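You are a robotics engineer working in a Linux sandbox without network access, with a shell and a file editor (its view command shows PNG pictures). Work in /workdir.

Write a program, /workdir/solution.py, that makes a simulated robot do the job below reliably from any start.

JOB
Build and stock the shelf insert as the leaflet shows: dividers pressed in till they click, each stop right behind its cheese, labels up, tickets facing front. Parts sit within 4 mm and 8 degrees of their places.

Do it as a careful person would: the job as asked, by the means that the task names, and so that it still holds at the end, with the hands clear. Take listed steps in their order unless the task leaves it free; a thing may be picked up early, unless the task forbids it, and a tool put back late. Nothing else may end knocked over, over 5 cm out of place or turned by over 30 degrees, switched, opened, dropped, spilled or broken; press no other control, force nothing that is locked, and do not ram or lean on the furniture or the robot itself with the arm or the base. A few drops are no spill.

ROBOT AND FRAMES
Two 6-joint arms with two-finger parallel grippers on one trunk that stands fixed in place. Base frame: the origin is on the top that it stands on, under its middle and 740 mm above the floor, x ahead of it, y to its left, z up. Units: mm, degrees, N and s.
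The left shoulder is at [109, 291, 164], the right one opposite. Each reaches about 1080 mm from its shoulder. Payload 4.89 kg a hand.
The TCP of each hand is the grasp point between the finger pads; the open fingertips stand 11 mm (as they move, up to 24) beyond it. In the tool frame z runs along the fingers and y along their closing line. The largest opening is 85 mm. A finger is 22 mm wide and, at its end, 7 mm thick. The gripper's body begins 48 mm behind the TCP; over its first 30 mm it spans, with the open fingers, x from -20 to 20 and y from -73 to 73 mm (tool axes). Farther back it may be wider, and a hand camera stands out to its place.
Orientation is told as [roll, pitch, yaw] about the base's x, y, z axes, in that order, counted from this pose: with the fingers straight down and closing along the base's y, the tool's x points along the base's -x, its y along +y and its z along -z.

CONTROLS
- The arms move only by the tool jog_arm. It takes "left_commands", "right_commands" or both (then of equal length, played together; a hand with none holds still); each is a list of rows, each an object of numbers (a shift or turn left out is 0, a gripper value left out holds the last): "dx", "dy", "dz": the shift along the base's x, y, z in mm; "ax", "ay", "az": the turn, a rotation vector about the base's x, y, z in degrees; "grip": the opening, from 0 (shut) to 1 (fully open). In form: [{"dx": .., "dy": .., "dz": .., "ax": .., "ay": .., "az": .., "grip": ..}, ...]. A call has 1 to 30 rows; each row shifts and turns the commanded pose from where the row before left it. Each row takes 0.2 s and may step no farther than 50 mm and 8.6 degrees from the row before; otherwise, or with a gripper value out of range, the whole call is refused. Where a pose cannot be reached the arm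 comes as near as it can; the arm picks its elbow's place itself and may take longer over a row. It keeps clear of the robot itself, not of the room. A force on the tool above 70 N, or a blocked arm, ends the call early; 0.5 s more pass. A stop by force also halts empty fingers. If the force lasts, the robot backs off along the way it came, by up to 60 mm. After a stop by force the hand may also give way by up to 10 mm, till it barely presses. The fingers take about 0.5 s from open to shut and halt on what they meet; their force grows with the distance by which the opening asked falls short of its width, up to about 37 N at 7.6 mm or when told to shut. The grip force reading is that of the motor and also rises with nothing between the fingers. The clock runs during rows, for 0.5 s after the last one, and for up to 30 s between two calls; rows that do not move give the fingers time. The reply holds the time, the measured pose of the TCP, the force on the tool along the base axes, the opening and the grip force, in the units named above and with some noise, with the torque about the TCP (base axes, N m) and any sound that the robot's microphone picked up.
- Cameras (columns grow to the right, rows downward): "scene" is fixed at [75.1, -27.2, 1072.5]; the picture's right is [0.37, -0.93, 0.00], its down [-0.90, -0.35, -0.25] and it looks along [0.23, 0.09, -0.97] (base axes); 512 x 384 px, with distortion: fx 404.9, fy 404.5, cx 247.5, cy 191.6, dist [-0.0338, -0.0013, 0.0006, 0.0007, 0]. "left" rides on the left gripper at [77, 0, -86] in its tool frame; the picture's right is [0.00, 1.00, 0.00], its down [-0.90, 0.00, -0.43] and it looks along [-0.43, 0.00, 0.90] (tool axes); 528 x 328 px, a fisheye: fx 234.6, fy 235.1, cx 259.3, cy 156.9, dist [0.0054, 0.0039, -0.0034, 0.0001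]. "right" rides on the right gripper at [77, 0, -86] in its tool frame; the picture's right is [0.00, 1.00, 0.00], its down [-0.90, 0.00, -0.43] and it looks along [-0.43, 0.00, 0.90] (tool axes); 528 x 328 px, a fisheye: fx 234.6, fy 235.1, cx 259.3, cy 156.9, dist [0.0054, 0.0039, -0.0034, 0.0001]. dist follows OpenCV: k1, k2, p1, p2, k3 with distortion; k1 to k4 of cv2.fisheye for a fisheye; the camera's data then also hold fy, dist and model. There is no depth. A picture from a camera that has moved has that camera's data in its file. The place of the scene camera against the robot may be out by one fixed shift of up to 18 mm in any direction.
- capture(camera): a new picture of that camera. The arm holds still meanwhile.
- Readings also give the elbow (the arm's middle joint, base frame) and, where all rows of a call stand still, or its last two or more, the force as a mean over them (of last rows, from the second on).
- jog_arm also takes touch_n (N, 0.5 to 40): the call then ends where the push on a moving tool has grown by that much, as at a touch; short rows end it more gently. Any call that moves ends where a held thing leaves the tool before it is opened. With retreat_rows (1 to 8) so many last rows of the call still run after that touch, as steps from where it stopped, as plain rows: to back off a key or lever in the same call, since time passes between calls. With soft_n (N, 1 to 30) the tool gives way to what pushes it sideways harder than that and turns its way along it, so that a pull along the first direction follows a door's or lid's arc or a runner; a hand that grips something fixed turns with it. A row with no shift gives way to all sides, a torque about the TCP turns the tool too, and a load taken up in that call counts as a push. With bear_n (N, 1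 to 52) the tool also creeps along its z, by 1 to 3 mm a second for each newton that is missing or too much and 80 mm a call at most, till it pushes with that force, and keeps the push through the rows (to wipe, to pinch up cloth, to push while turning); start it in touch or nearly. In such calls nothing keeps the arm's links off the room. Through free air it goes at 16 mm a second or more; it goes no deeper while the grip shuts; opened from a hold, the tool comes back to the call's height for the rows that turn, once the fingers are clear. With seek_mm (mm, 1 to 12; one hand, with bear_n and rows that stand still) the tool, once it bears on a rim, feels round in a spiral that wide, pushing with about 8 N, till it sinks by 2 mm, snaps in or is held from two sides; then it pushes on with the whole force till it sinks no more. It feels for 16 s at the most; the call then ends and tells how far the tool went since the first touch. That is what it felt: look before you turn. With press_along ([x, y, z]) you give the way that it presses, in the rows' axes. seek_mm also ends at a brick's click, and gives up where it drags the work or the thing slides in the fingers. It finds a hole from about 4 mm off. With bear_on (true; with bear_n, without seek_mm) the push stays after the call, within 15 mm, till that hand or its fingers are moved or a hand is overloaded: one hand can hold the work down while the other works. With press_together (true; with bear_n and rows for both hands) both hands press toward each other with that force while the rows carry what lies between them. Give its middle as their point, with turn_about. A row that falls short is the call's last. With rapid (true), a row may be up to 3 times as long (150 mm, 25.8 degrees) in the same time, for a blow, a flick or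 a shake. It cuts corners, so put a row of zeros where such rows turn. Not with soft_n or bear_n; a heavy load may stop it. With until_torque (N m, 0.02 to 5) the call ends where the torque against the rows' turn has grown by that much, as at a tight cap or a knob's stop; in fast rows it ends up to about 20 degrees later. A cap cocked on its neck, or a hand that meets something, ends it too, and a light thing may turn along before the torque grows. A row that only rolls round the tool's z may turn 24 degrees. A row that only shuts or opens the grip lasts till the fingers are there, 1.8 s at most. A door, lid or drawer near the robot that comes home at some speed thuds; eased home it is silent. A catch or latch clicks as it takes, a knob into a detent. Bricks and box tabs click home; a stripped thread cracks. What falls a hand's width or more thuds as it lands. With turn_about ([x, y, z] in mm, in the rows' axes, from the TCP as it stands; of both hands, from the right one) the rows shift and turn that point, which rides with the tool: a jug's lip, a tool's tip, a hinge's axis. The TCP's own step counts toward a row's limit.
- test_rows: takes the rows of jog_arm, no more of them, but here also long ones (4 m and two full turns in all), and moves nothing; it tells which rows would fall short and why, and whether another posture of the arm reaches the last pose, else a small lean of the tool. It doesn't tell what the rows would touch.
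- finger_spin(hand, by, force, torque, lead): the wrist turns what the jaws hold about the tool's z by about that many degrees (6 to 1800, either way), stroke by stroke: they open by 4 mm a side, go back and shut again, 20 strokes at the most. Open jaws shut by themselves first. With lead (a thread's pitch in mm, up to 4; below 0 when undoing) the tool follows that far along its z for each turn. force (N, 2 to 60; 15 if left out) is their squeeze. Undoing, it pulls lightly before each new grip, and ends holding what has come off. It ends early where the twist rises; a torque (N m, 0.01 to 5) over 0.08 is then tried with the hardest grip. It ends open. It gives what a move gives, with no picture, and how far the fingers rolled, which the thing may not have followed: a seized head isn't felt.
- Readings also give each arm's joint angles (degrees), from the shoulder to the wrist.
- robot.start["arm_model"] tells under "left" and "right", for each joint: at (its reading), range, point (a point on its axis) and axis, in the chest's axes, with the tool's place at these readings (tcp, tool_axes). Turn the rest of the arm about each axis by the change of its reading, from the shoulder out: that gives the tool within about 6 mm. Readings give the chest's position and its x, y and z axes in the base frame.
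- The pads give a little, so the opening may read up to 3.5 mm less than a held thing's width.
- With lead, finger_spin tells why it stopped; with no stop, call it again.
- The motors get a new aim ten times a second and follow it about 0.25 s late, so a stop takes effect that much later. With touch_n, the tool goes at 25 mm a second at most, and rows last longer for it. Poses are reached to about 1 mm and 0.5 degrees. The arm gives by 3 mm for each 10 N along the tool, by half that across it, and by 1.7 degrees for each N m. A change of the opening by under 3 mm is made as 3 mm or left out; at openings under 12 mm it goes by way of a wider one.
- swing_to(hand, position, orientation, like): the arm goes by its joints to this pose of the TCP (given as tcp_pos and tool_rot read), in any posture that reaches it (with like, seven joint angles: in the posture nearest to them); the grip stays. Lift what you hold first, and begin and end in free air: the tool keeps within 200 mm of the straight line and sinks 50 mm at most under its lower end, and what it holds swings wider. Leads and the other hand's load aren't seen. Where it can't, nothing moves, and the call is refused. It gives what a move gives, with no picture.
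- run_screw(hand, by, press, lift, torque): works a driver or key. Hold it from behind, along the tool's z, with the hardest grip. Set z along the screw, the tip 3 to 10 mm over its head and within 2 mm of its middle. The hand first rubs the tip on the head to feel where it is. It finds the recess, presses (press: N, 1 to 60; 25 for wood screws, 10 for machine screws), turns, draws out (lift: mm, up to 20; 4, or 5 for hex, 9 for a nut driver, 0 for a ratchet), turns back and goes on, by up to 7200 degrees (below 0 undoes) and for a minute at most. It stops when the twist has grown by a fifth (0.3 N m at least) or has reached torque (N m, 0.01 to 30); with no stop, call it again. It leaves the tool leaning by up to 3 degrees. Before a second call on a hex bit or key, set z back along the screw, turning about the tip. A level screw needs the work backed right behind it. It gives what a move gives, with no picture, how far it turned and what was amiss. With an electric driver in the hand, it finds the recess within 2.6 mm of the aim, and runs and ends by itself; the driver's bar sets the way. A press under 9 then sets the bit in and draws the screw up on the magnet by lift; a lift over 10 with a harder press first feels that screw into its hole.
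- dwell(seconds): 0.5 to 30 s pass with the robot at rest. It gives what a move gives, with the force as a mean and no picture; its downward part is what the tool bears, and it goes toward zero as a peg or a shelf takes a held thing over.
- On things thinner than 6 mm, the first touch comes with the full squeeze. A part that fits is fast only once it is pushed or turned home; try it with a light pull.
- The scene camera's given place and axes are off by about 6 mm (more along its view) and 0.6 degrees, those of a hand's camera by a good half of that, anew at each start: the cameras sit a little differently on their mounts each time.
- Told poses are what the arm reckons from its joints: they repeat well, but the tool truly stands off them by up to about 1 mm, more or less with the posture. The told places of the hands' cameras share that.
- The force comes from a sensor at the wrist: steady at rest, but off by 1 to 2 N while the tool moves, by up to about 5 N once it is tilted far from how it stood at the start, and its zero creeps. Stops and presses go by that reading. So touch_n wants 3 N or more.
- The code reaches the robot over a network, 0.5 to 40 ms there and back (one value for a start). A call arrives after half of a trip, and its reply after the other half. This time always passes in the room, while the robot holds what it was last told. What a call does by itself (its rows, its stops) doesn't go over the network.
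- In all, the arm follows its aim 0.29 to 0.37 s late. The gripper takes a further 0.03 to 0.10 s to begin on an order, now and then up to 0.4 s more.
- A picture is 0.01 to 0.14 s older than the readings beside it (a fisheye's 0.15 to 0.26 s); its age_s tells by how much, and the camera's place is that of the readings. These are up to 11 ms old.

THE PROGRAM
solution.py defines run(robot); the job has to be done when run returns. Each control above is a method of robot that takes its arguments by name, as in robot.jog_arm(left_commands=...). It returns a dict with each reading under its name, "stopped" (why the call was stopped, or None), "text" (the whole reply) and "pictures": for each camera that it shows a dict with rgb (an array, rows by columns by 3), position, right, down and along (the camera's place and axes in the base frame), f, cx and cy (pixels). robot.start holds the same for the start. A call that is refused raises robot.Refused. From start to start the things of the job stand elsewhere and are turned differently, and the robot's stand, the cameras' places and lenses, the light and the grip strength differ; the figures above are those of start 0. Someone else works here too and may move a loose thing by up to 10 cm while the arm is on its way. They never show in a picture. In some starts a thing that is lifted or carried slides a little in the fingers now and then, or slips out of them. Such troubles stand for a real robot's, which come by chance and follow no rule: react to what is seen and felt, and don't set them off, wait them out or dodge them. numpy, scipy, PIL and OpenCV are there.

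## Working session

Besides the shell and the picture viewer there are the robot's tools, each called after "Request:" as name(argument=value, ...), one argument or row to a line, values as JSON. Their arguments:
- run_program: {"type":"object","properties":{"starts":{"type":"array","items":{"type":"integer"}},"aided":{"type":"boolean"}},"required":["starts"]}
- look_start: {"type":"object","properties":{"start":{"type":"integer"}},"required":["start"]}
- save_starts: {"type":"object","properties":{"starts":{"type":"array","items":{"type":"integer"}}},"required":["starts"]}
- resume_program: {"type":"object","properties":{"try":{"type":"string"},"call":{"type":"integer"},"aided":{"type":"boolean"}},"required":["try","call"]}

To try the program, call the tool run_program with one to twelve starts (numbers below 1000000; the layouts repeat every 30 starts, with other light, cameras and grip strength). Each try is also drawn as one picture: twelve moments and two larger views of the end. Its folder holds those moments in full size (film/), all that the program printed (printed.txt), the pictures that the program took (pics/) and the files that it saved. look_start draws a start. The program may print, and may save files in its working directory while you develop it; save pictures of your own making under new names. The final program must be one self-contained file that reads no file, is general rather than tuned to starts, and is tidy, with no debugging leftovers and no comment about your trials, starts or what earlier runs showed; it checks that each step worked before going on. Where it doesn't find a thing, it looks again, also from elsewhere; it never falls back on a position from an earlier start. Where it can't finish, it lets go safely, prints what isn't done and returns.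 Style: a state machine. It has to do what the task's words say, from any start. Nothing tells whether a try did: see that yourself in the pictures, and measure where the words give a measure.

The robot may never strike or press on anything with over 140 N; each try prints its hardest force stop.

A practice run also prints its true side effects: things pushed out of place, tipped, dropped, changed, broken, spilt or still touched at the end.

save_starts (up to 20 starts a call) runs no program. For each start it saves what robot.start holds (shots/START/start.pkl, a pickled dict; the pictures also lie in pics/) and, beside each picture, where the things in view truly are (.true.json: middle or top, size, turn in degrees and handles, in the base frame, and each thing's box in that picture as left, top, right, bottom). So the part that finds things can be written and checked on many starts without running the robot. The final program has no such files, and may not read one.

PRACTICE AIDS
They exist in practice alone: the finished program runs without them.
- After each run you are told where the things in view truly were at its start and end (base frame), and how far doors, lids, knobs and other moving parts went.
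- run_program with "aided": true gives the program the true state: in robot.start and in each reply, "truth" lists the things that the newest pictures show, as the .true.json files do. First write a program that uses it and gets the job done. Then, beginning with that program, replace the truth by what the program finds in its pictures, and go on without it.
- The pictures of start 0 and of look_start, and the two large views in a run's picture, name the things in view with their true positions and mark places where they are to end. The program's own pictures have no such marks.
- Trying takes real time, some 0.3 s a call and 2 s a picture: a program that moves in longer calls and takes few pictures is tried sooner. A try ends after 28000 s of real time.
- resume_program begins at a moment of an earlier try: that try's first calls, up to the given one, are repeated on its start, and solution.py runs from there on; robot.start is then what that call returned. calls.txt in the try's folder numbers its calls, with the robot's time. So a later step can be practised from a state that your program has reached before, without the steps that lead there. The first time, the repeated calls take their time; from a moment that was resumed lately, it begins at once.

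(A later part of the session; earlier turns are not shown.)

View /workdir/tmp/m0.png

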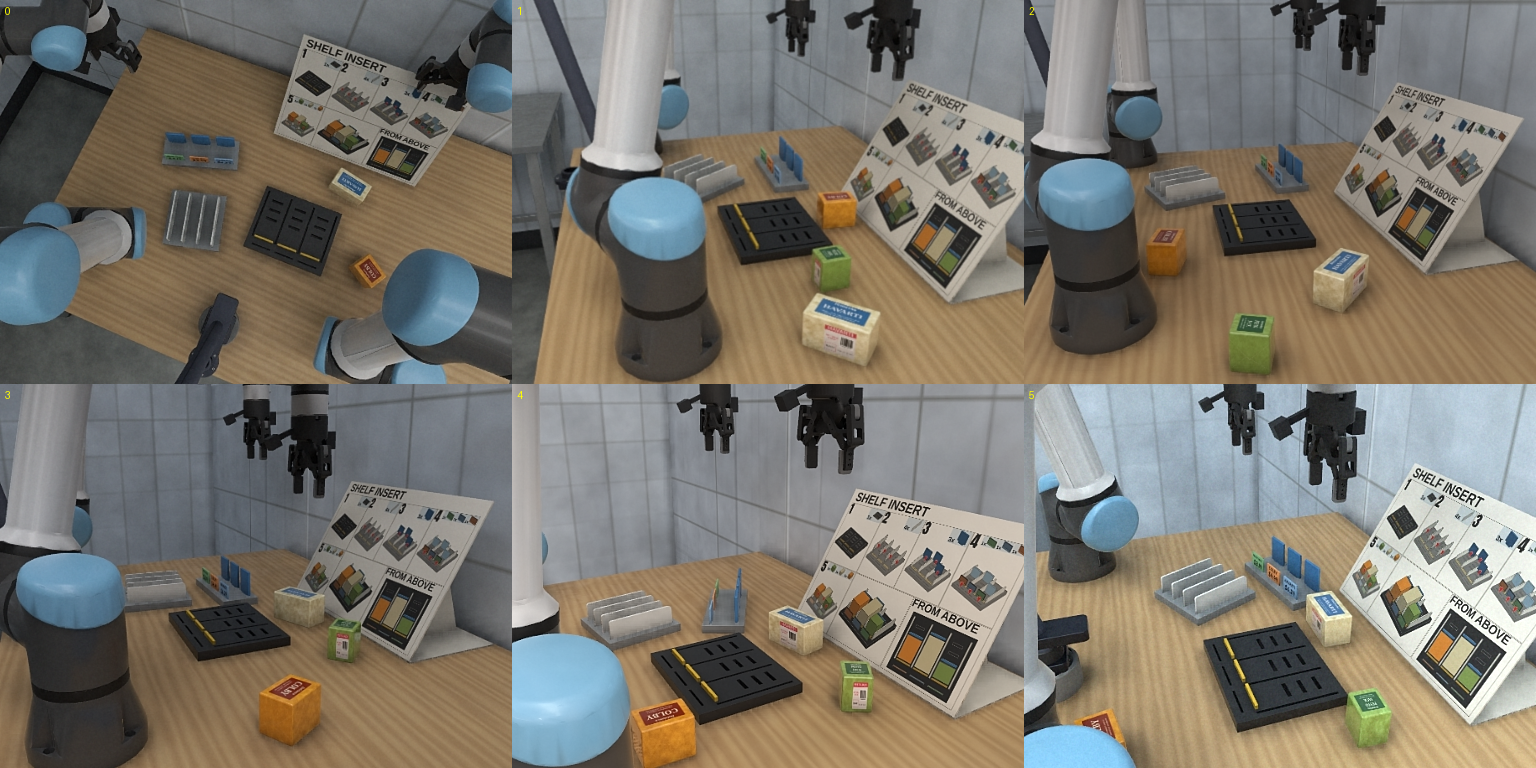

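View /workdir/tmp/m1.png

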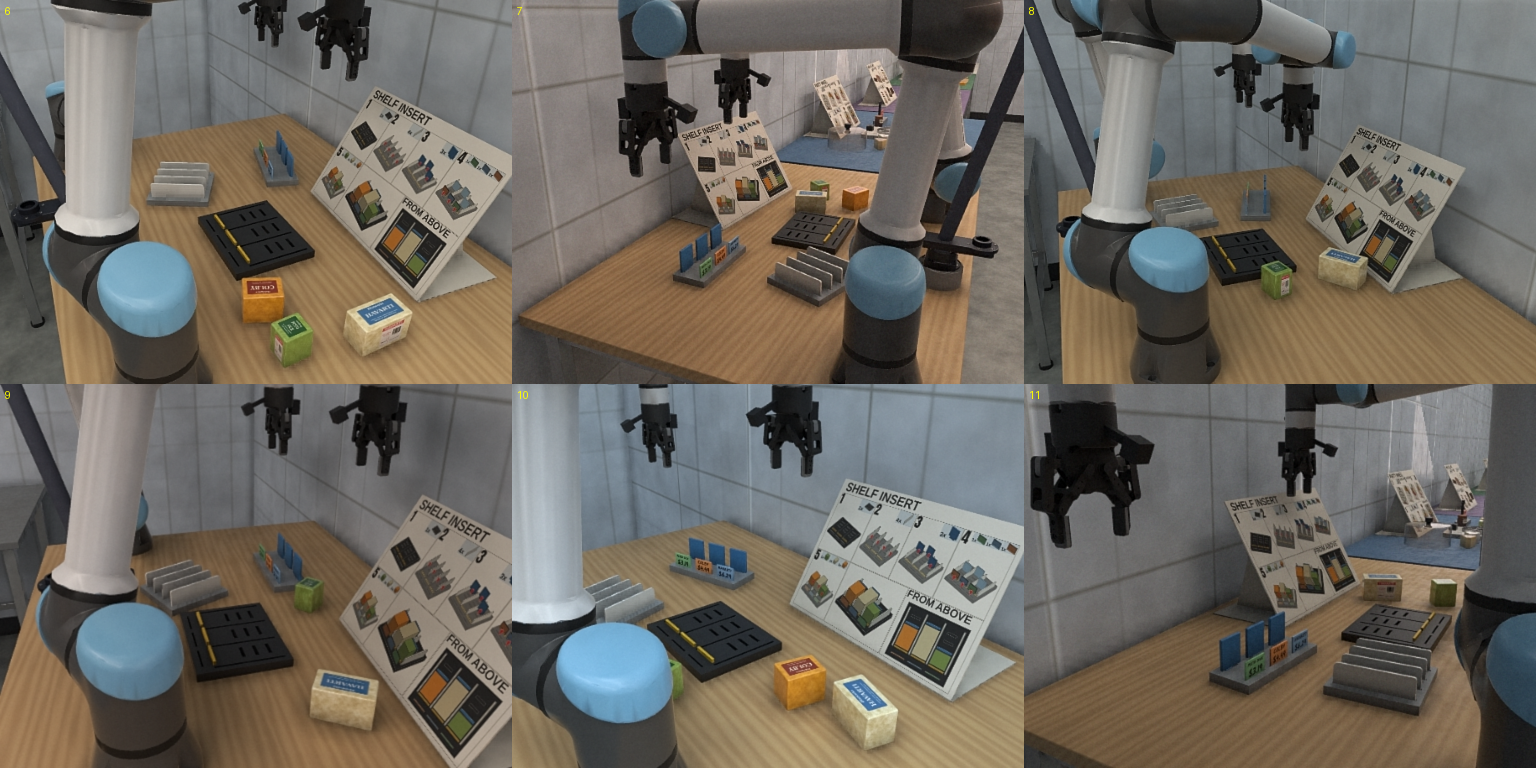

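View /workdir/tmp/m2.png

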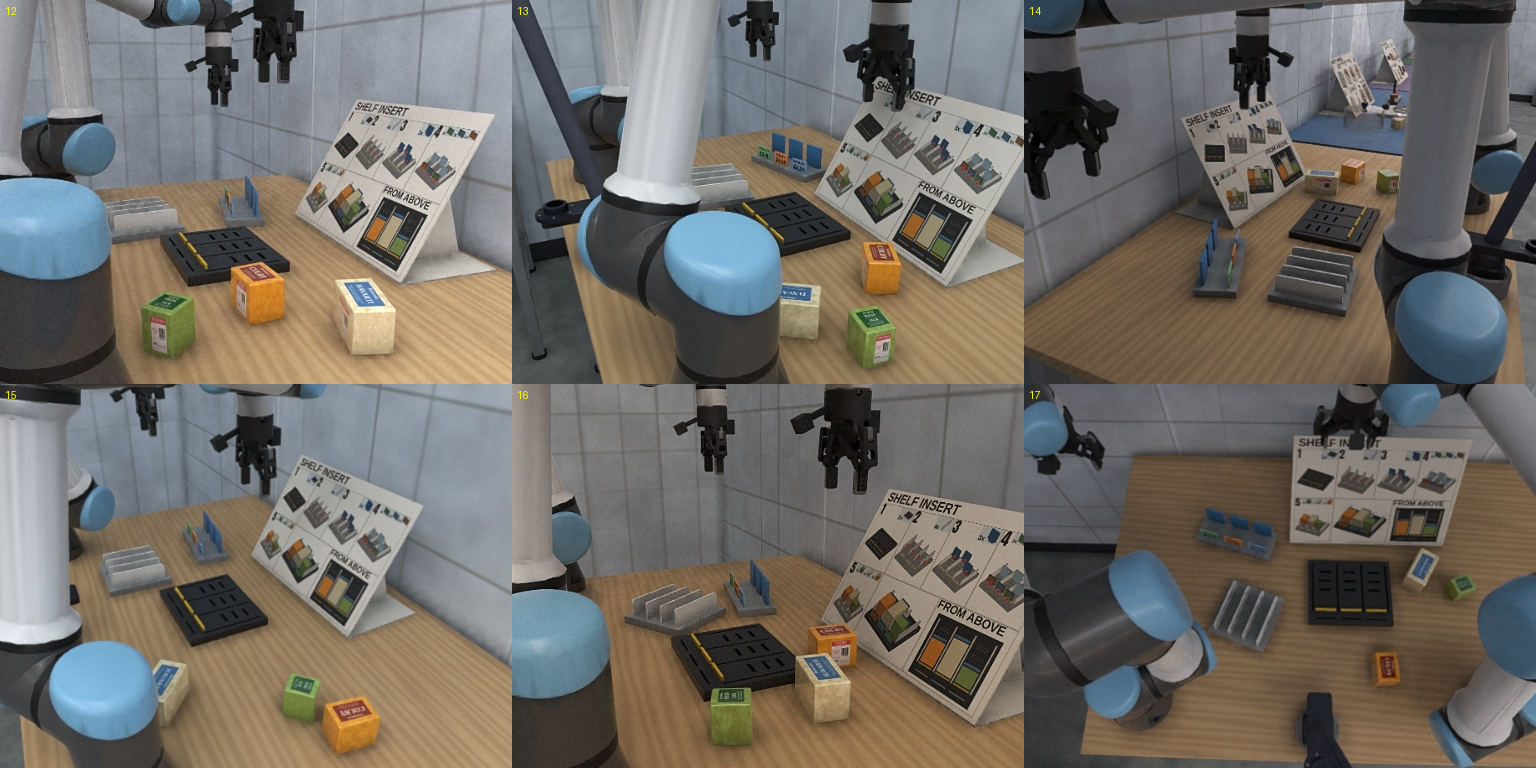

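View /workdir/tmp/m3.png

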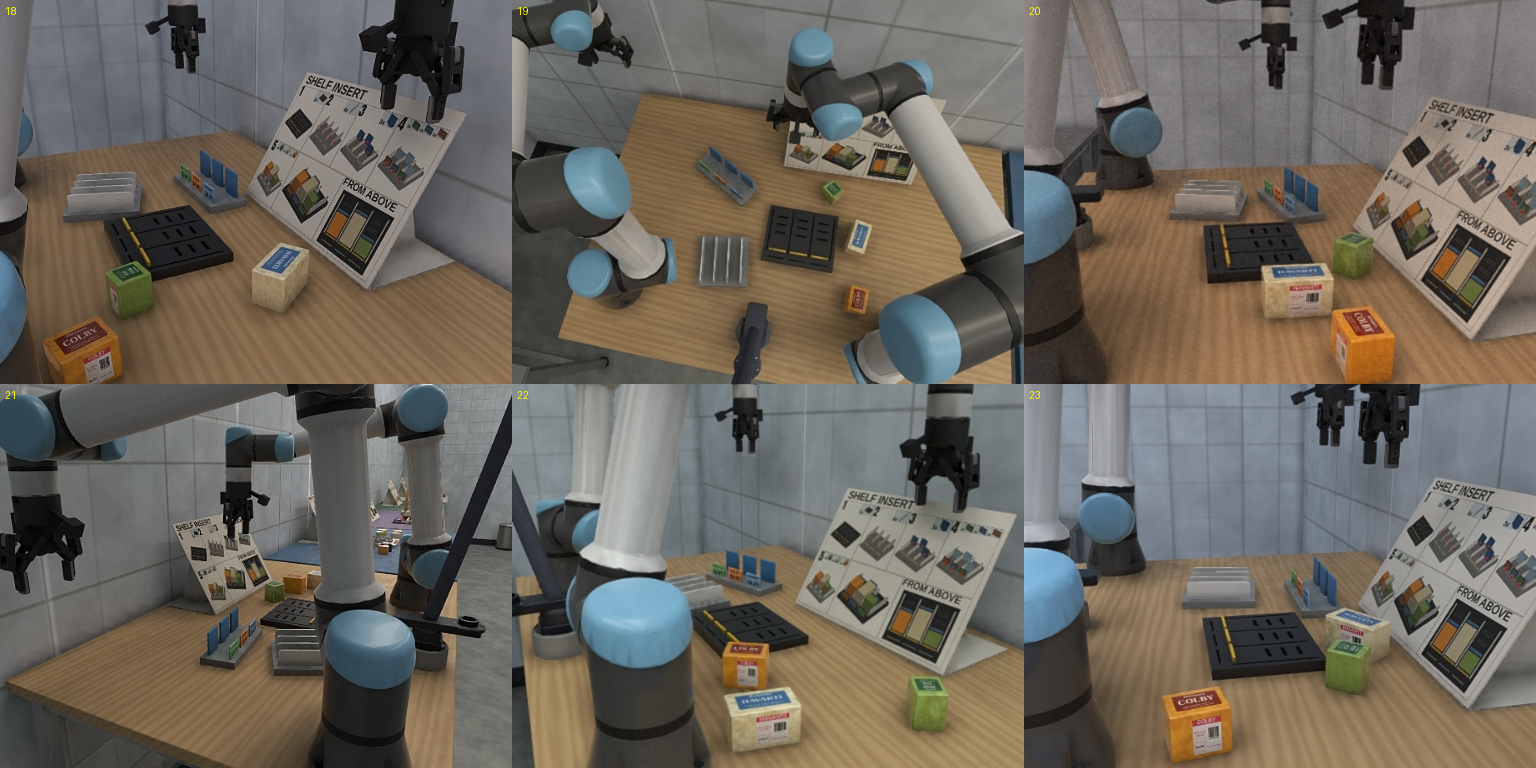

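View /workdir/tmp/m4.png

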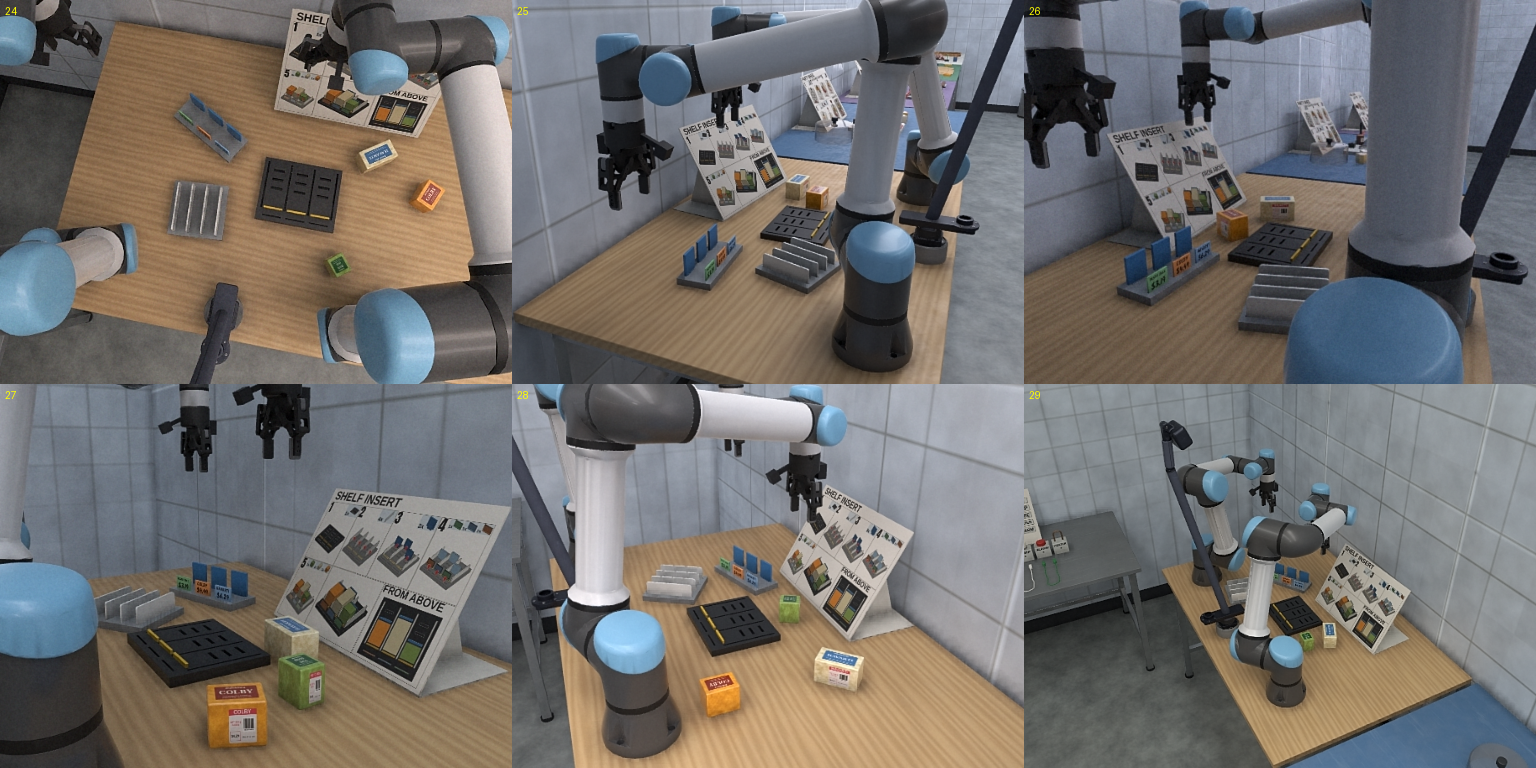

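```bash
cd /workdir; python3 -c "
import json,pickle
import numpy as np
names=['shelf deck','divider rack','tag rack','shelf insert leaflet','colby block','havarti block','pesto jack block']
print(names)
for s in range(30):
    th={}
    dv=set()
    for c in ['scene','left','right']:
        for t in json.load(open(f'shots/{s}/pics/000_{c}.true.json'))['things']:
            th[t['name']]=t
            if t['name']=='lane divider': dv.add(tuple(t['centre']))
    if 'divider rack' not in th and dv: th['divider rack']={'centre':np.mean(list(dv),0),'yaw':th['lane divider']['yaw'],'tilt':0}
    print('%2d'%s,' | '.join('%4d %4d %4d'%(th[n]['centre'][0],th[n]['centre'][1],th[n]['yaw'])+('' if th[n]['tilt']==0 else 'T') if n in th else ' '*14 for n in names), set(th)-set(names)-{'lane divider','lane stop','colby ticket','havarti ticket','pesto jack ticket'} or '')
"
```

```text
['shelf deck', 'divider rack', 'tag rack', 'shelf insert leaflet', 'colby block', 'havarti block', 'pesto jack block']
 0                |  223  164  -76 |  404  224  -73 |  632 -154  -91 |  259 -302   56 |  456 -190   78 |                
 1  294 -140  -90 |  197  125  -56 |  401  139  -92 |  588 -238  -89 |  435 -138  173 |  291 -488  -44 |  338 -341  -88 
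 2  344 -140  -90 |  199   95  -70 |  454  160  -86 |  667 -176  -87 |  154 -265 -106 |  422 -420   45 |  256 -552 -110 
 3  344 -140  -90 |  260  123  -96 |  427  100  -89 |  673 -187  -90 |  310 -494 -151 |  507 -134  114 |  497 -325  -48 
 4  344 -140  -90 |  266  130  -81 |  471  104 -120 |  674 -210  -90 |  193 -280  178 |  516  -98  -78 |  483 -312  -33 
 5  344  -90  -90 |  298  189  -65 |  474  190  -79 |  671  -90  -89 |   74 -191   99 |  486   -8  -92 |  429 -260  174 
 6  344 -140  -90 |  270  124 -117 |  544  139 -106 |  642 -239  -95 |  264 -341  158 |  410 -471    2 |  266 -440  -86 
 7  344 -140  -90 |  264  123 -110 |  519  142  -92 |  656 -274  -98 |  292 -392   61 |  411 -301   14 |  419 -417 -133 
 8  294  -90  -90 |  206  175  -84 |  433  204 -111 |  625 -146  -90 |                |  461 -266  126 |  306 -261   13 
 9  244 -140  -90 |  180   85  -66 |  432  137  -92 |  565 -337  -93 |                |  364 -383  146 |  440  -48  127 
10  344 -140  -90 |  237   90  -73 |  510  137  -71 |  650 -327  -91 |  366 -375  167 |  394 -488   76 |  188 -242  110 
11  344 -140  -90 |  298  119  -88 |  502  148  -96 |  648 -243  -93 |                |  451 -352 -155 |  303 -378  -61 
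12  344  -40  -90 |  235  181  -85 |  475  215 -104 |  675  -59  -93 |  325 -264  -87 |  425 -374 -107 |  191 -310  -47 
13  344  -40  -90 |  272  171  -98 |  515  251  -76 |  573 -148  -91 |  384 -291 -119 |  192 -321  145 |  264 -421   -9 
14  344 -140  -90 |  307  136  -85 |  510  153  -69 |  642 -231  -96 |  388 -465 -102 |  449 -340 -169 |  272 -424 -140 
15  344  -40  -90 |  227  189  -91 |  450  272  -98 |  645  -53  -88 |  400 -474  171 |  160 -276 -133 |  362 -392 -137 
16  344 -140  -90 |  297  102  -55 |  477  151 -100 |  663 -246  -90 |  492 -208   -9 |  410 -321   80 |  266 -345   69 
17  344  -90  -90 |  275  175 -110 |  500  213 -106 |  585 -143  -90 |  143 -164 -177 |  402 -274  150 |  356 -372   21 
18                |  282  181 -107 |  504  147  -87 |  674 -110  -90 |  161 -311   16 |  458 -262 -146 |  244 -197  -77 
19  294  -90  -90 |  182  129  -81 |  453  177 -121 |  629 -209  -89 |  137 -271   -4 |  319 -259  -11 |  454 -166  -42 
20  344  -90  -90 |  277  165 -104 |  453  152  -79 |  667 -196  -87 |  426 -435  -87 |  379 -293   -2 |  496 -187  128 
21  344 -140  -90 |  249  117  -64 |  426  135  -83 |  674 -246  -91 |  454 -365    1 |  377 -441   -3 |  479 -245  -24 
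22                |  294  123  -81 |                |  637 -197  -85 |  262 -273  -34 |  214 -422  -13 |  440 -495  149 
23  344 -140  -90 |  306  136  -99 |  495   76  -93 |  675 -189  -91 |  227 -406   10 |  500 -188  -56 |  446 -298 -130 
24  344 -140  -90 |  250  123  -86 |  486  138 -120 |  672 -240  -91 |  400 -481  -25 |  484 -329  125 |  172 -268  128 
25  344  -40  -90 |  277  199 -106 |  482  259  -86 |  642 -216  -97 |  354 -213  -94 |  442 -288  -93 |  187 -222  -61 
26  344 -140  -90 |  242   87  -75 |  501   72  -95 |  674 -221  -87 |  492 -164  151 |  438 -326 -156 |                
27  344 -140  -90 |  309   93  -55 |  515  151  -72 |  658 -249  -93 |  279 -411  -24 |  476 -239   86 |  404 -372    3 
28  344 -140  -90 |  264  110 -122 |  475  100  -75 |  681 -112  -91 |  219 -415  179 |  481 -437  -47 |  497 -163   60 
29  294  -40  -90 |  164  212 -101 |  399  198  -58 |  548 -187  -87 |  139 -227  -12 |  352 -247   63 |  249 -239  174 
```

Request:
look_start(
  start=10,
)

```text
t: 0.0
left_tcp_pos: [514.7, 395.2, 247.7]
left_tool_rot: [0.0, 0.0, 0.0]
left_wrist_force: [0.0, 0.0, 0.0]
left_moment: [0.0, 0.0, 0.0]
left_width: 85.3
left_grasp_force: 0.1
left_joint angles: [-14.0, -6.0, 0.0, 110.3, 104.3, 90.0, -13.9]
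left_elbow: [18.1, 402.0, 586.9]
right_tcp_pos: [546.7, -125.2, 313.6]
right_tool_rot: [0.0, -0.1, 0.0]
right_wrist_force: [0.0, 0.0, 0.0]
right_moment: [0.0, 0.0, 0.0]
right_width: 85.3
right_grasp_force: 0.1
right_joint angles: [17.6, 8.3, 0.0, 85.9, 94.3, 90.0, 17.5]
right_elbow: [117.0, -395.1, 585.1]
chest position: [-0.0, -0.0, 164.0]
chest axes: [[1.0, 0.0, 0.0], [0.0, 1.0, 0.0], [0.0, 0.0, 1.0]]
pictures: runs/003_start10/pics/000_scene.png, runs/003_start10/pics/000_right.png, runs/003_start10/pics/000_left.png
```

View /workdir/runs/003_start10/pics/000_scene.png

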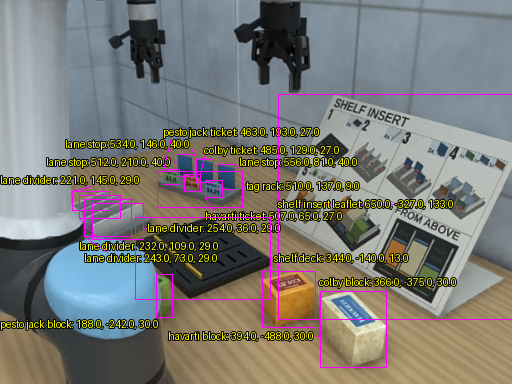

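```bash
cd /workdir; ls -R runs; python3 -c "
from PIL import Image
M=Image.new('RGB',(528*3,328*4))
for i,s in enumerate([1,2,3,5,8,9,10,12,13,19,22,25]):
    M.paste(Image.open(f'shots/{s}/pics/000_right.png'),((i%3)*528,(i//3)*328))
M.save('tmp/r.png')
im=Image.open('shots/10/pics/000_scene.png');im.resize((1536,1152),Image.LANCZOS).save('tmp/s.png')
"
```

```text
runs:
003_start10

runs/003_start10:
pics

runs/003_start10/pics:
000_left.json
000_left.png
000_right.json
000_right.png
000_scene.json
000_scene.png
```

View /workdir/tmp/r.png

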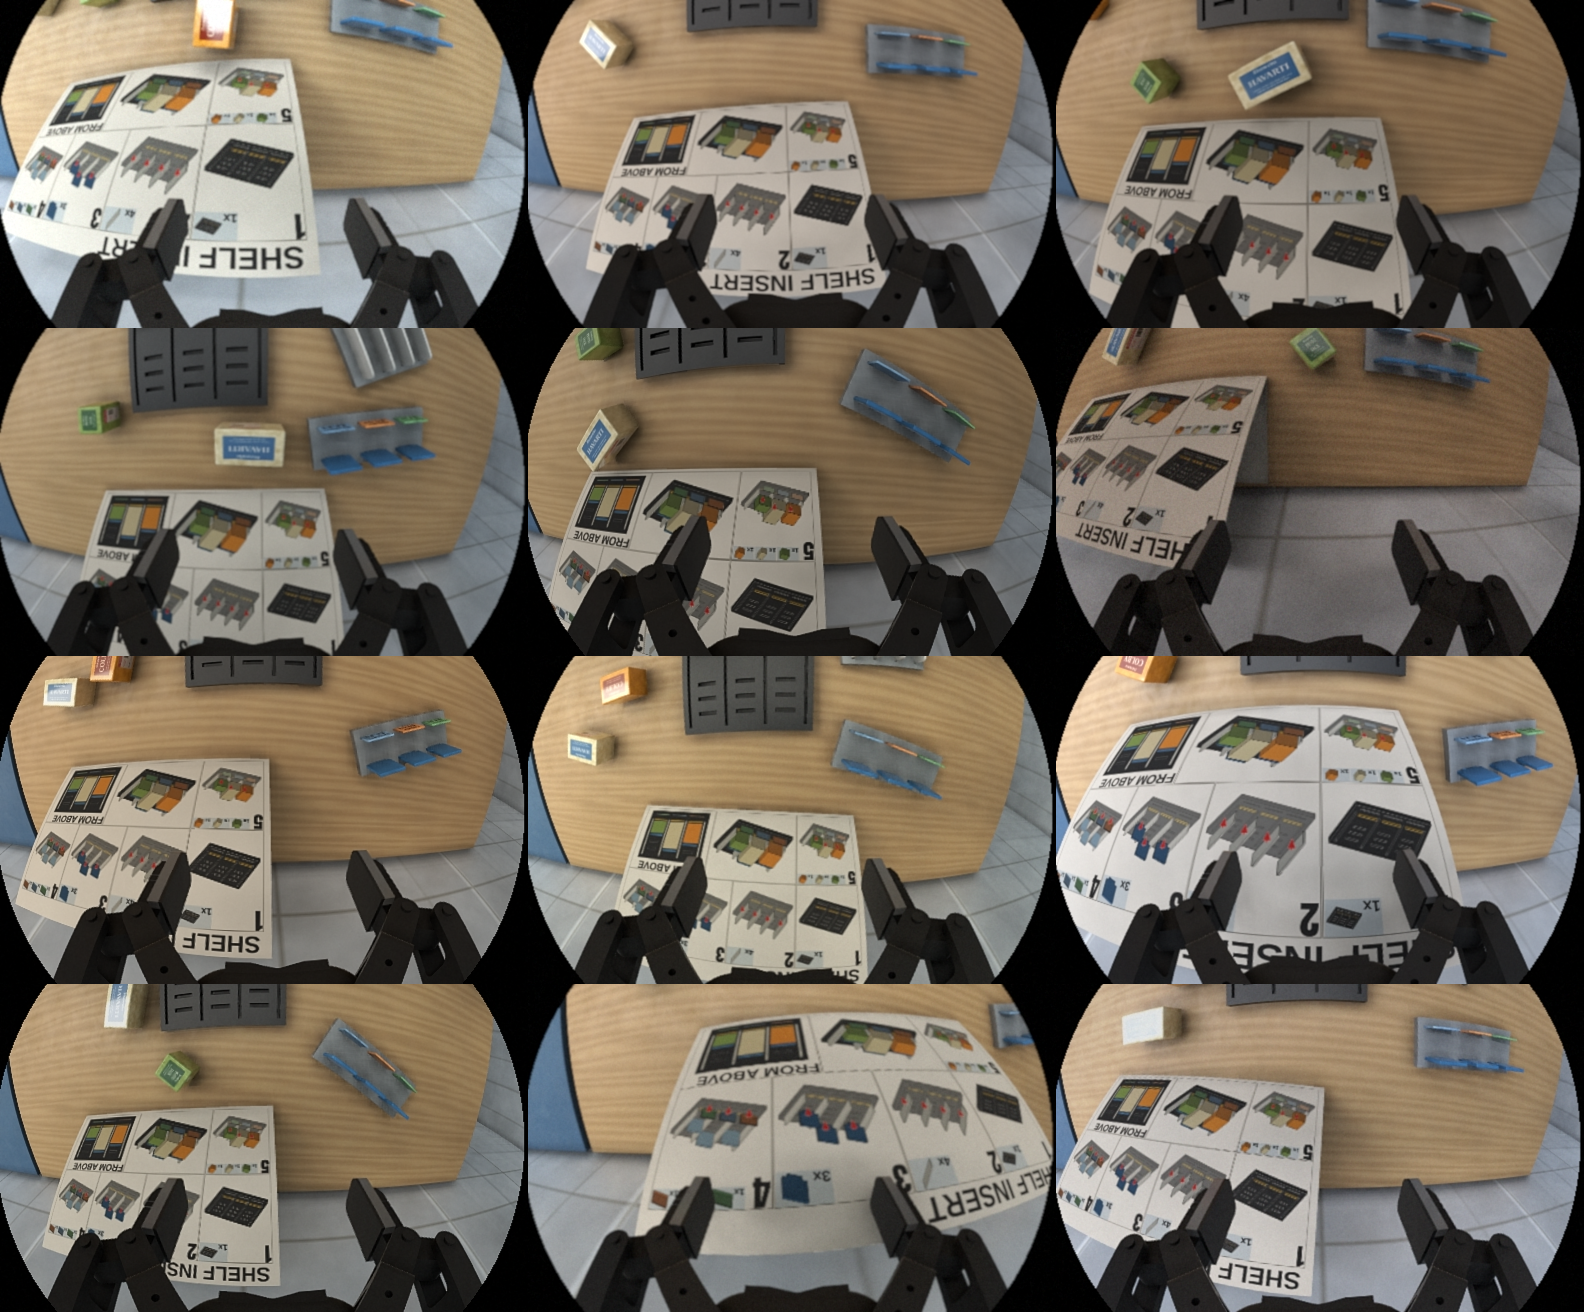

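```bash
cd /workdir; mkdir -p dev; cat > dev/base.py <<'EOF'
import numpy as np, pickle, time
from scipy.spatial.transform import Rotation as Rot
R0=np.diag([-1.,1.,-1.])
def rpy(r): return Rot.from_euler('xyz',r,degrees=True).as_matrix()
class H:
    def __init__(s,robot):
        s.r=robot; s.last=dict(robot.start); s.shots=[]
    def pose(s,h): return np.array(s.last[h+'_tcp_pos'],float), rpy(s.last[h+'_tool_rot'])
    def rows(s,h,p,R,step=40,ang=8):
        p0,Ra=s.pose(h); d=np.array(p,float)-p0; rv=Rot.from_matrix(R@Ra.T).as_rotvec(degrees=True)
        n=int(max(1,np.ceil(np.linalg.norm(d)/step),np.ceil(np.linalg.norm(rv)/ang)))
        return [dict(dx=d[0]/n,dy=d[1]/n,dz=d[2]/n,ax=rv[0]/n,ay=rv[1]/n,az=rv[2]/n) for _ in range(n)]
    def jog(s,h,rows,**k):
        r=s.r.jog_arm(**{h+'_commands':rows},**k); s.last.update(r); return r
    def go(s,h,p,e,grip=None,step=40,**k):
        rows=s.rows(h,p,rpy(e),step)
        if grip is not None: rows[0]['grip']=grip
        r=s.jog(h,rows,**k)
        print('go',h,np.round(p,1),e,'->',r[h+'_tcp_pos'],r[h+'_tool_rot'],r['stopped'],r[h+'_wrist_force'],r[h+'_width'],r[h+'_joint angles'],list(r.get('pictures',{})))
        return r
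    def shot(s,h,tag=''):
        r=s.r.capture(camera=h); s.last.update(r)
        d={k:v for k,v in s.last.items() if k!='pictures'}; d['pic']=r['pictures'][h]; d['tag']=tag; d['hand']=h
        s.shots.append(d); return r
    def save(s): pickle.dump(s.shots,open('shots.pkl','wb'))
EOF
cat dev/base.py > solution.py; cat >> solution.py <<'EOF'
def run(robot):
    h=H(robot)
    print(dir(robot))
    print(robot.start['truth'])
    r=h.go('right',[450,-140,330],[0,0,0]); print(r['text']); print(r.keys())
    r=h.shot('right'); print(r['text']); print(r.keys())
    D=np.array([344,-140,0.]); DR=np.array([237,90,0.]); TR=np.array([510,137,0.])
    for off,e in [([0,0,200],[0,0,0]),([0,0,120],[0,0,0]),([-30,0,80],[0,0,0]),([40,0,60],[0,0,0]),([40,0,80],[0,25,0]),([0,0,120],[0,0,90]),([0,0,70],[0,0,90]),([-40,0,100],[0,0,170]),([0,0,120],[0,0,90]),([0,0,120],[0,0,0]),([0,0,120],[0,0,-90]),([-60,0,100],[0,0,0]),([-60,0,60],[0,-25,0]),([0,0,200],[0,0,0])]:
        h.go('right',D+off,e); h.shot('right','deck')
    for off,e in [([0,0,200],[0,0,17]),([0,0,110],[0,0,17]),([0,0,110],[0,0,107]),([0,-60,100],[25,0,90]),([0,0,200],[0,0,17])]:
        h.go('right',DR+off,e); h.shot('right','div')
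    for off,e in [([0,0,200],[0,0,19]),([0,0,120],[0,0,19]),([-80,-25,100],[0,-25,19]),([0,0,120],[0,0,19]),([0,0,120],[0,0,109]),([0,0,200],[0,0,19])]:
        h.go('right',TR+off,e); h.shot('right','tag')
    h.go('right',[520,-330,250],[0,-20,0]);h.shot('right','leaf')
    h.go('right',[520,-430,180],[0,-20,0]);h.shot('right','leaf')
    for rows in ([dict(dx=-330,dy=180,dz=-100)],[dict(dx=-310,dy=10,dz=-120,ay=20)],[dict(dx=1000)]):
        print(robot.test_rows(right_commands=rows))
    h.save()
EOF
```

```text
(no output)
```

Request:
run_program(
  starts=[10],
  aided=true,
)

```text
start 10: the program ran to its end; ended at 57 s after 59 calls; force stops 0; side effects: none; picture: runs/004_start10/film.png
truly, at the start (base frame, mm): lane stop middle [512.0, 210.0, 40.0], turned -71.0 degrees; colby ticket middle [485.0, 129.0, 27.0], turned -71.0 degrees; colby block middle [366.0, -375.0, 30.0], turned 167.0 degrees; lane stop middle [534.0, 146.0, 40.0], turned -71.0 degrees; havarti ticket middle [507.0, 65.0, 27.0], turned -71.0 degrees; havarti block middle [394.0, -488.0, 30.0], turned 76.0 degrees; lane stop middle [556.0, 81.0, 40.0], turned -71.0 degrees; pesto jack ticket middle [463.0, 193.0, 27.0], turned -71.0 degrees; pesto jack block middle [188.0, -242.0, 30.0], turned 110.0 degrees; lane divider middle [221.0, 145.0, 29.0], turned -73.0 degrees; lane divider middle [232.0, 109.0, 29.0], turned -73.0 degrees; lane divider middle [243.0, 73.0, 29.0], turned -73.0 degrees; lane divider middle [254.0, 36.0, 29.0], turned -73.0 degrees; shelf insert leaflet middle [650.0, -327.0, 133.0], turned -91.0 degrees; tag rack middle [510.0, 137.0, 9.0], turned -71.0 degrees; shelf deck middle [344.0, -140.0, 13.0], turned -90.0 degrees
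truly, at the end (base frame, mm): lane stop middle [512.0, 210.0, 40.0], turned -71.0 degrees; colby ticket middle [485.0, 129.0, 27.0], turned -71.0 degrees; colby block middle [366.0, -375.0, 30.0], turned 167.0 degrees; lane stop middle [534.0, 146.0, 40.0], turned -71.0 degrees; havarti ticket middle [507.0, 65.0, 27.0], turned -71.0 degrees; havarti block middle [394.0, -488.0, 30.0], turned 76.0 degrees; lane stop middle [556.0, 81.0, 40.0], turned -71.0 degrees; pesto jack ticket middle [463.0, 193.0, 27.0], turned -71.0 degrees; pesto jack block middle [188.0, -242.0, 30.0], turned 110.0 degrees; lane divider middle [221.0, 145.0, 29.0], turned -73.0 degrees; lane divider middle [232.0, 109.0, 29.0], turned -73.0 degrees; lane divider middle [243.0, 73.0, 29.0], turned -73.0 degrees; lane divider middle [254.0, 36.0, 29.0], turned -73.0 degrees; shelf insert leaflet middle [650.0, -327.0, 133.0], turned -91.0 degrees; tag rack middle [510.0, 137.0, 9.0], turned -71.0 degrees; shelf deck middle [344.0, -140.0, 13.0], turned -90.0 degrees
rt by 482.0 mm and 0.0 degrees; no clear posture reaches the last pose from here)', 'right hand would fall short': 'row 1 (row 1: joint 3 at its end (1 is at the shoulder); short by 482.0 mm and 0.0 degrees; no clear posture reaches the last pose from here)', 'truth': [{'name': 'lane stop', 'centre': [512.0, 210.0, 40.0], 'size': [50.0, 6.0, 68.0], 'yaw': -71.0, 'tilt': 0, 'foot_top_z': [6.0, 74.0]}, {'name': 'colby ticket', 'centre': [485.0, 129.0, 27.0], 'size': [50.0, 3.0, 42.0], 'yaw': -71.0, 'tilt': 0, 'foot_top_z': [6.0, 48.0]}, {'name': 'colby block', 'centre': [366.0, -375.0, 30.0], 'size': [71.0, 53.0, 60.0], 'yaw': 167.0, 'tilt': 0, 'foot_top_z': [0.0, 60.0]}, {'name': 'lane stop', 'centre': [534.0, 146.0, 40.0], 'size':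 [50.0, 6.0, 68.0], 'yaw': -71.0, 'tilt': 0, 'foot_top_z': [6.0, 74.0]}, {'name': 'havarti ticket', 'centre': [507.0, 65.0, 27.0], 'size': [50.0, 3.0, 42.0], 'yaw': -71.0, 'tilt': 0, 'foot_top_z': [6.0, 48.0]}, {'name': 'havarti block', 'centre': [394.0, -488.0, 30.0], 'size': [96.0, 53.0, 60.0], 'yaw': 76.0, 'tilt': 0, 'foot_top_z': [0.0, 60.0]}, {'name': 'lane stop', 'centre': [556.0, 81.0, 40.0], 'size': [50.0, 6.0, 68.0], 'yaw': -71.0, 'tilt': 0, 'foot_top_z': [6.0, 74.0]}, {'name': 'pesto jack ticket', 'centre': [463.0, 193.0, 27.0], 'size': [50.0, 3.0, 42.0], 'yaw': -71.0, 'tilt': 0, 'foot_top_z': [6.0, 48.0]}, {'name': 'pesto jack block', 'centre': [188.0, -242.0, 30.0], 'size': [46.0, 53.0, 60.0], 'yaw': 110.0, 'tilt': 0, 'foot_top_z': [0.0, 60.0]}, {'name': 'lane divider', 'centre': [221.0, 145.0, 29.0], 'size': [4.0, 130.0, 46.0], 'yaw': -73.0, 'tilt': 0, 'foot_top_z': [6.0, 52.0]}, {'name': 'lane divider', 'centre': [232.0, 109.0, 29.0], 'size': [4.0, 130.0, 46.0], 'yaw': -73.0, 'tilt': 0, 'foot_top_z': [6.0, 52.0]}, {'name': 'lane divider', 'centre': [243.0, 73.0, 29.0], 'size': [4.0, 130.0, 46.0], 'yaw': -73.0, 'tilt': 0, 'foot_top_z': [6.0, 52.0]}, {'name': 'lane divider', 'centre': [254.0, 36.0, 29.0], 'size': [4.0, 130.0, 46.0], 'yaw': -73.0, 'tilt': 0, 'foot_top_z': [6.0, 52.0]}, {'name': 'shelf insert leaflet', 'centre': [650.0, -327.0, 133.0], 'size': [420.0, 193.0, 265.0], 'yaw': -91.0, 'tilt': 0, 'foot_top_z': [0.0, 265.0]}, {'name': 'tag rack', 'centre': [510.0, 137.0, 9.0], 'size': [210.0, 84.0, 17.0], 'yaw': -71.0, 'tilt': 0, 'foot_top_z': [0.0, 17.0]}, {'name': 'shelf deck', 'centre': [344.0, -140.0, 13.0], 'size': [216.0, 176.0, 26.0], 'yaw': -90.0, 'tilt': 0, 'foot_top_z': [0.0, 26.0]}], 'pictures': {}}
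```

```bash
cd /workdir; ls runs/004_start10 runs/004_start10/pics | head -80; cut -c1-420 runs/004_start10/printed.txt | head -110; head -5 runs/004_start10/calls.txt
```

```text
runs/004_start10:
calls.txt
film
film.png
pics
printed.txt
shots.pkl
solution.py

runs/004_start10/pics:
000_left.json
000_left.png
000_right.json
000_right.png
000_scene.json
000_scene.png
002_right.json
002_right.png
004_right.json
004_right.png
006_right.json
006_right.png
009_right.json
009_right.png
011_right.json
011_right.png
013_right.json
013_right.png
016_right.json
016_right.png
018_right.json
018_right.png
020_right.json
020_right.png
023_right.json
023_right.png
025_right.json
025_right.png
028_right.json
028_right.png
030_right.json
030_right.png
032_right.json
032_right.png
035_right.json
035_right.png
037_right.json
037_right.png
039_right.json
039_right.png
042_right.json
042_right.png
044_right.json
044_right.png
046_right.json
046_right.png
049_right.json
049_right.png
051_right.json
051_right.png
053_right.json
053_right.png
055_right.json
055_right.png
058_right.json
058_right.png
060_right.json
060_right.png
063_right.json
063_right.png
065_right.json
065_right.png
['Refused', '__class__', '__copy__', '__deepcopy__', '__delattr__', '__dict__', '__dir__', '__doc__', '__eq__', '__firstlineno__', '__format__', '__ge__', '__getattr__', '__getattribute__', '__getstate__', '__gt__', '__hash__', '__init__', '__init_subclass__', '__le__', '__lt__', '__module__', '__ne__', '__new__', '__reduce__', '__reduce_ex__', '__repr__', '__setattr__', '__sizeof__', '__static_attributes__', '__str_
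[{'name': 'lane stop', 'centre': [512.0, 210.0, 40.0], 'size': [50.0, 6.0, 68.0], 'yaw': -71.0, 'tilt': 0, 'foot_top_z': [6.0, 74.0]}, {'name': 'colby ticket', 'centre': [485.0, 129.0, 27.0], 'size': [50.0, 3.0, 42.0], 'yaw': -71.0, 'tilt': 0, 'foot_top_z': [6.0, 48.0]}, {'name': 'colby block', 'centre': [366.0, -375.0, 30.0], 'size': [71.0, 53.0, 60.0], 'yaw': 167.0, 'tilt': 0, 'foot_top_z': [0.0, 60.0]}, {'name': '
go right [ 450 -140  330] [0, 0, 0] -> [449.8, -140.1, 329.7] [0.1, -0.2, 0.0] None [-0.2, 0.6, -0.9] 85.3 [19.5, -4.3, 0.0, 96.7, 92.7, 90.0, 19.5] []
t: 1.2
left_tcp_pos: [514.7, 395.1, 247.6]
left_tool_rot: [0.0, 0.0, 0.0]
left_wrist_force: [-0.3, -0.1, 0.0]
left_moment: [0.01, -0.05, 0.0]
left_width: 85.3
left_grasp_force: 0.1
left_joint angles: [-14.0, -6.0, 0.0, 110.3, 104.3, 90.0, -13.9]
left_elbow: [18.1, 402.0, 586.9]
right_tcp_pos: [449.8, -140.1, 329.7]
right_tool_rot: [0.1, -0.2, 0.0]
right_wrist_force: [-0.2, 0.6, -0.9]
right_moment: [-0.08, -0.03, 0.0]
right_width: 85.3
right_grasp_force: 0.1
right_joint angles: [19.5, -4.3, 0.0, 96.7, 92.7, 90.0, 19.5]
right_elbow: [27.9, -424.0, 588.0]
right joints allow a turn about the tool's z of: [150.0, -190.0]
chest position: [-0.0, -0.0, 164.0]
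chest axes: [[1.0, -0.0001, 0.0], [0.0001, 1.0, 0.0], [0.0, 0.0, 1.0]]
dict_keys(['stopped', 'text', 't', 'left_tcp_pos', 'left_tool_rot', 'left_wrist_force', 'left_moment', 'left_width', 'left_grasp_force', 'left_joint angles', 'left_elbow', 'right_tcp_pos', 'right_tool_rot', 'right_wrist_force', 'right_moment', 'right_width', 'right_grasp_force', 'right_joint angles', 'right_elbow', "right joints allow a turn about the tool's z of", 'chest position', 'chest axes', 'truth', 'pictures']
taken
dict_keys(['stopped', 'text', 'taken', 'truth', 'pictures'])
go right [ 344. -140.  200.] [0, 0, 0] -> [343.9, -140.5, 200.6] [0.0, 0.0, 0.0] None [-0.2, -0.4, -0.4] 85.3 [24.9, -12.6, 0.0, 122.9, 110.3, 90.0, 24.9] []
go right [ 344. -140.  120.] [0, 0, 0] -> [343.9, -139.6, 119.7] [0.0, 0.1, 0.0] None [-0.7, -0.8, -0.1] 85.3 [25.0, -6.1, 0.0, 131.0, 124.9, 90.0, 25.0] []
go right [ 314. -140.   80.] [0, 0, 0] -> [314.0, -140.0, 79.8] [0.0, 0.0, 0.0] None [-0.1, -0.3, -0.7] 85.3 [27.1, -4.7, 0.0, 137.3, 132.7, 90.0, 27.0] []
go right [ 384. -140.   60.] [0, 0, 0] -> [384.2, -140.3, 60.3] [0.0, 0.2, 0.0] None [-0.7, -0.2, -0.1] 85.3 [22.5, 5.1, 0.0, 131.4, 136.3, 89.9, 22.5] []
go right [ 384. -140.   80.] [0, 25, 0] -> [384.6, -139.0, 79.9] [-0.2, 24.9, 0.0] None [-0.4, -0.8, 0.2] 85.3 [18.3, 12.4, 0.0, 115.2, 103.7, 82.6, 16.7] []
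go right [ 344. -140.  120.] [0, 0, 90] -> [343.3, -140.8, 119.0] [0.2, 0.3, 90.3] None [-0.9, 0.1, 0.4] 85.3 [25.1, -6.1, 0.0, 131.1, 124.8, 90.2, -65.3] []
go right [ 344. -140.   70.] [0, 0, 90] -> [344.1, -140.3, 70.3] [0.0, 0.0, 89.7] None [-0.9, -0.1, 0.0] 85.3 [24.9, -0.3, 0.0, 135.2, 134.9, 90.0, -64.8] []
go right [ 304. -140.  100.] [0, 0, 170] -> [304.5, -140.4, 100.1] [-0.1, 0.0, 170.3] None [-0.6, 0.4, -0.1] 85.3 [27.7, -8.4, 0.0, 136.6, 128.3, 89.9, -142.6] []
go right [ 344. -140.  120.] [0, 0, 90] -> [343.9, -139.9, 119.9] [-0.1, -0.3, 89.7] None [-0.7, -0.8, 0.1] 85.3 [24.8, -6.3, 0.0, 131.3, 125.2, 89.8, -64.9] []
go right [ 344. -140.  120.] [0, 0, 0] -> [344.0, -140.1, 119.8] [0.2, -0.1, 0.0] None [-1.0, -0.9, 0.1] 85.3 [24.8, -6.3, 0.0, 131.3, 125.2, 89.8, 24.8] []
go right [ 344. -140.  120.] [0, 0, -90] -> [344.2, -140.1, 119.6] [-0.1, 0.3, -90.2] None [-1.3, -0.5, -0.3] 85.3 [24.7, -6.2, 0.0, 131.3, 125.1, 89.7, 114.9] []
go right [ 284. -140.  100.] [0, 0, 0] -> [284.1, -139.8, 100.4] [0.1, -0.1, 0.3] None [-1.1, -0.4, -0.2] 85.3 [29.4, -10.6, 0.0, 138.2, 127.7, 90.0, 29.1] []
go right [ 284. -140.   60.] [0, -25, 0] -> [283.6, -139.7, 60.4] [0.0, -25.0, 0.2] None [-1.2, -0.3, -0.8] 85.3 [40.5, -1.5, 0.0, 152.4, 170.5, 105.8, 37.5] []
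go right [ 344. -140.  200.] [0, 0, 0] -> [344.5, -140.0, 200.5] [0.2, -0.1, -0.1] None [-1.1, -0.1, -0.3] 85.3 [24.9, -12.5, 0.0, 123.0, 110.6, 89.9, 25.0] []
go right [237.  90. 200.] [0, 0, 17] -> [236.4, 90.1, 198.9] [-0.4, 0.0, 17.0] None [-1.2, -0.3, -0.5] 85.3 [56.7, 8.0, 0.0, 103.4, 111.2, 90.2, 39.7] []
go right [237.  90. 110.] [0, 0, 17] -> [237.4, 90.1, 110.2] [-0.2, 0.1, 16.9] None [-1.1, -0.1, -0.6] 85.3 [56.5, 13.9, 0.0, 110.9, 124.7, 90.1, 39.5] []
go right [237.  90. 110.] [0, 0, 107] -> [237.2, 90.2, 110.0] [0.3, 0.1, 107.1] None [-0.3, -0.2, -0.4] 85.3 [56.4, 14.0, 0.0, 110.8, 124.5, 89.9, -50.6] []
go right [237.  30. 100.] [25, 0, 90] -> [236.9, 29.8, 100.4] [24.9, 0.0, 89.7] None [-0.6, -0.6, 0.3] 85.3 [43.5, 13.1, 0.0, 112.1, 106.7, 73.1, -49.0] []
go right [237.  90. 200.] [0, 0, 17] -> [236.9, 89.5, 200.2] [-0.1, -0.2, 17.1] None [-0.9, 0.0, -0.2] 85.3 [56.5, 7.7, 0.0, 103.7, 111.5, 90.2, 39.4] []
go right [510. 137. 200.] [0, 0, 19] -> [510.7, 136.8, 200.2] [0.3, 0.3, 18.9] None [-1.2, 0.3, -0.4] 85.3 [40.1, 31.4, 0.0, 71.1, 102.2, 89.6, 21.2] []
go right [510. 137. 120.] [0, 0, 19] -> [509.8, 137.7, 120.0] [-0.1, -0.1, 19.4] None [-0.1, -0.3, 0.3] 85.3 [40.4, 34.7, 0.0, 78.0, 112.8, 90.1, 21.0] []
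go right [430. 112. 100.] [0, -25, 19] -> [428.9, 111.4, 100.5] [0.1, -25.2, 18.9] None [-0.6, -0.1, -1.0] 85.3 [47.7, 24.2, 0.0, 109.4, 156.1, 101.7, 26.4] []
go right [510. 137. 120.] [0, 0, 19] -> [510.9, 137.7, 120.1] [0.0, 0.1, 19.0] None [-1.4, 0.5, 0.2] 85.3 [40.3, 34.9, 0.0, 77.7, 112.5, 90.0, 21.2] []
go right [510. 137. 120.] [0, 0, 109] -> [509.8, 136.5, 119.4] [0.1, 0.1, 109.0] None [-0.2, -0.9, 0.4] 85.3 [40.3, 34.7, 0.0, 78.1, 112.7, 90.1, -68.7] []
go right [510. 137. 200.] [0, 0, 19] -> [509.4, 136.1, 200.2] [0.0, -0.3, 19.1] None [-0.8, -0.6, -0.5] 85.3 [40.3, 31.0, 0.0, 71.7, 103.0, 90.1, 21.2] []
go right [ 520 -330  250] [0, -20, 0] -> [520.4, -329.9, 251.1] [0.2, -19.7, -0.2] None [-0.8, 0.2, -0.7] 85.3 [-6.8, -13.3, 0.0, 123.0, 129.3, 87.6, -6.3] []
go right [ 520 -430  180] [0, -20, 0] -> [520.3, -429.4, 179.6] [-0.4, -20.0, 0.0] None [-0.9, -0.5, 0.6] 85.3 [-21.9, -10.1, 0.0, 132.0, 140.7, 83.1, -20.7] []
{'stopped': None, 'text': "right hand would fall short: row 1 (row 1: the arm would meet the robot's body; short by 146.0 mm and 0.0 degrees; no clear posture reaches the last pose from here; it does with the tool turned by [-14.0, 0.0, -5.0] degrees about the base axes)", 'right hand would fall short': "row 1 (row 1: the arm would meet the robot's body; short by 146.0 mm and 0.0 degrees; no clear posture reaches the
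{'stopped': None, 'text': "right hand would fall short: row 1 (row 1: the arm would meet the robot's body; short by 68.0 mm and 4.0 degrees; no clear posture reaches the last pose from here; it does with the tool turned by [-21.0, 21.0, 0.0] degrees about the base axes)", 'right hand would fall short': "row 1 (row 1: the arm would meet the robot's body; short by 68.0 mm and 4.0 degrees; no clear posture reaches the l
{'stopped': None, 'text': 'right hand would fall short: row 1 (row 1: joint 3 at its end (1 is at the shoulder); short by 482.0 mm and 0.0 degrees; no clear posture reaches the last pose from here)', 'right hand would fall short': 'row 1 (row 1: joint 3 at its end (1 is at the shoulder); short by 482.0 mm and 0.0 degrees; no clear posture reaches the last pose from here)', 'truth': [{'name': 'lane stop', 'centre': [5
1 1.2 s jog_arm
2 1.3 s capture
3 2.9 s jog_arm
4 2.9 s capture
5 4.1 s jog_arm
```

```bash
cd /workdir; cat > dev/mont.py <<'EOF'
import pickle,sys,numpy as np,cv2
from PIL import Image
def mont(shots,idx,out,sc=1,cols=3):
    ims=[]
    for i in idx:
        im=cv2.resize(np.ascontiguousarray(shots[i]['pic']['rgb']),None,fx=sc,fy=sc,interpolation=cv2.INTER_CUBIC)
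        cv2.putText(im,str(i)+' '+shots[i].get('tag',''),(5,15),0,0.5,(255,255,0),1); ims.append(im)
    while len(ims)%cols: ims.append(ims[0]*0)
    Image.fromarray(np.vstack([np.hstack(ims[i:i+cols]) for i in range(0,len(ims),cols)])).save(out)
if __name__=='__main__':
    shots=pickle.load(open(sys.argv[1],'rb'))
    idx=eval(sys.argv[2]); mont(shots,[i for i in idx if i<len(shots)],'tmp/v.png',float(sys.argv[3]) if len(sys.argv)>3 else 1,int(sys.argv[4]) if len(sys.argv)>4 else 3)
EOF
python3 dev/mont.py runs/004_start10/shots.pkl "range(1,13)"; cp tmp/v.png tmp/v1.png;  python3 dev/mont.py runs/004_start10/shots.pkl "range(13,28)"
```

```text
(no output)
```

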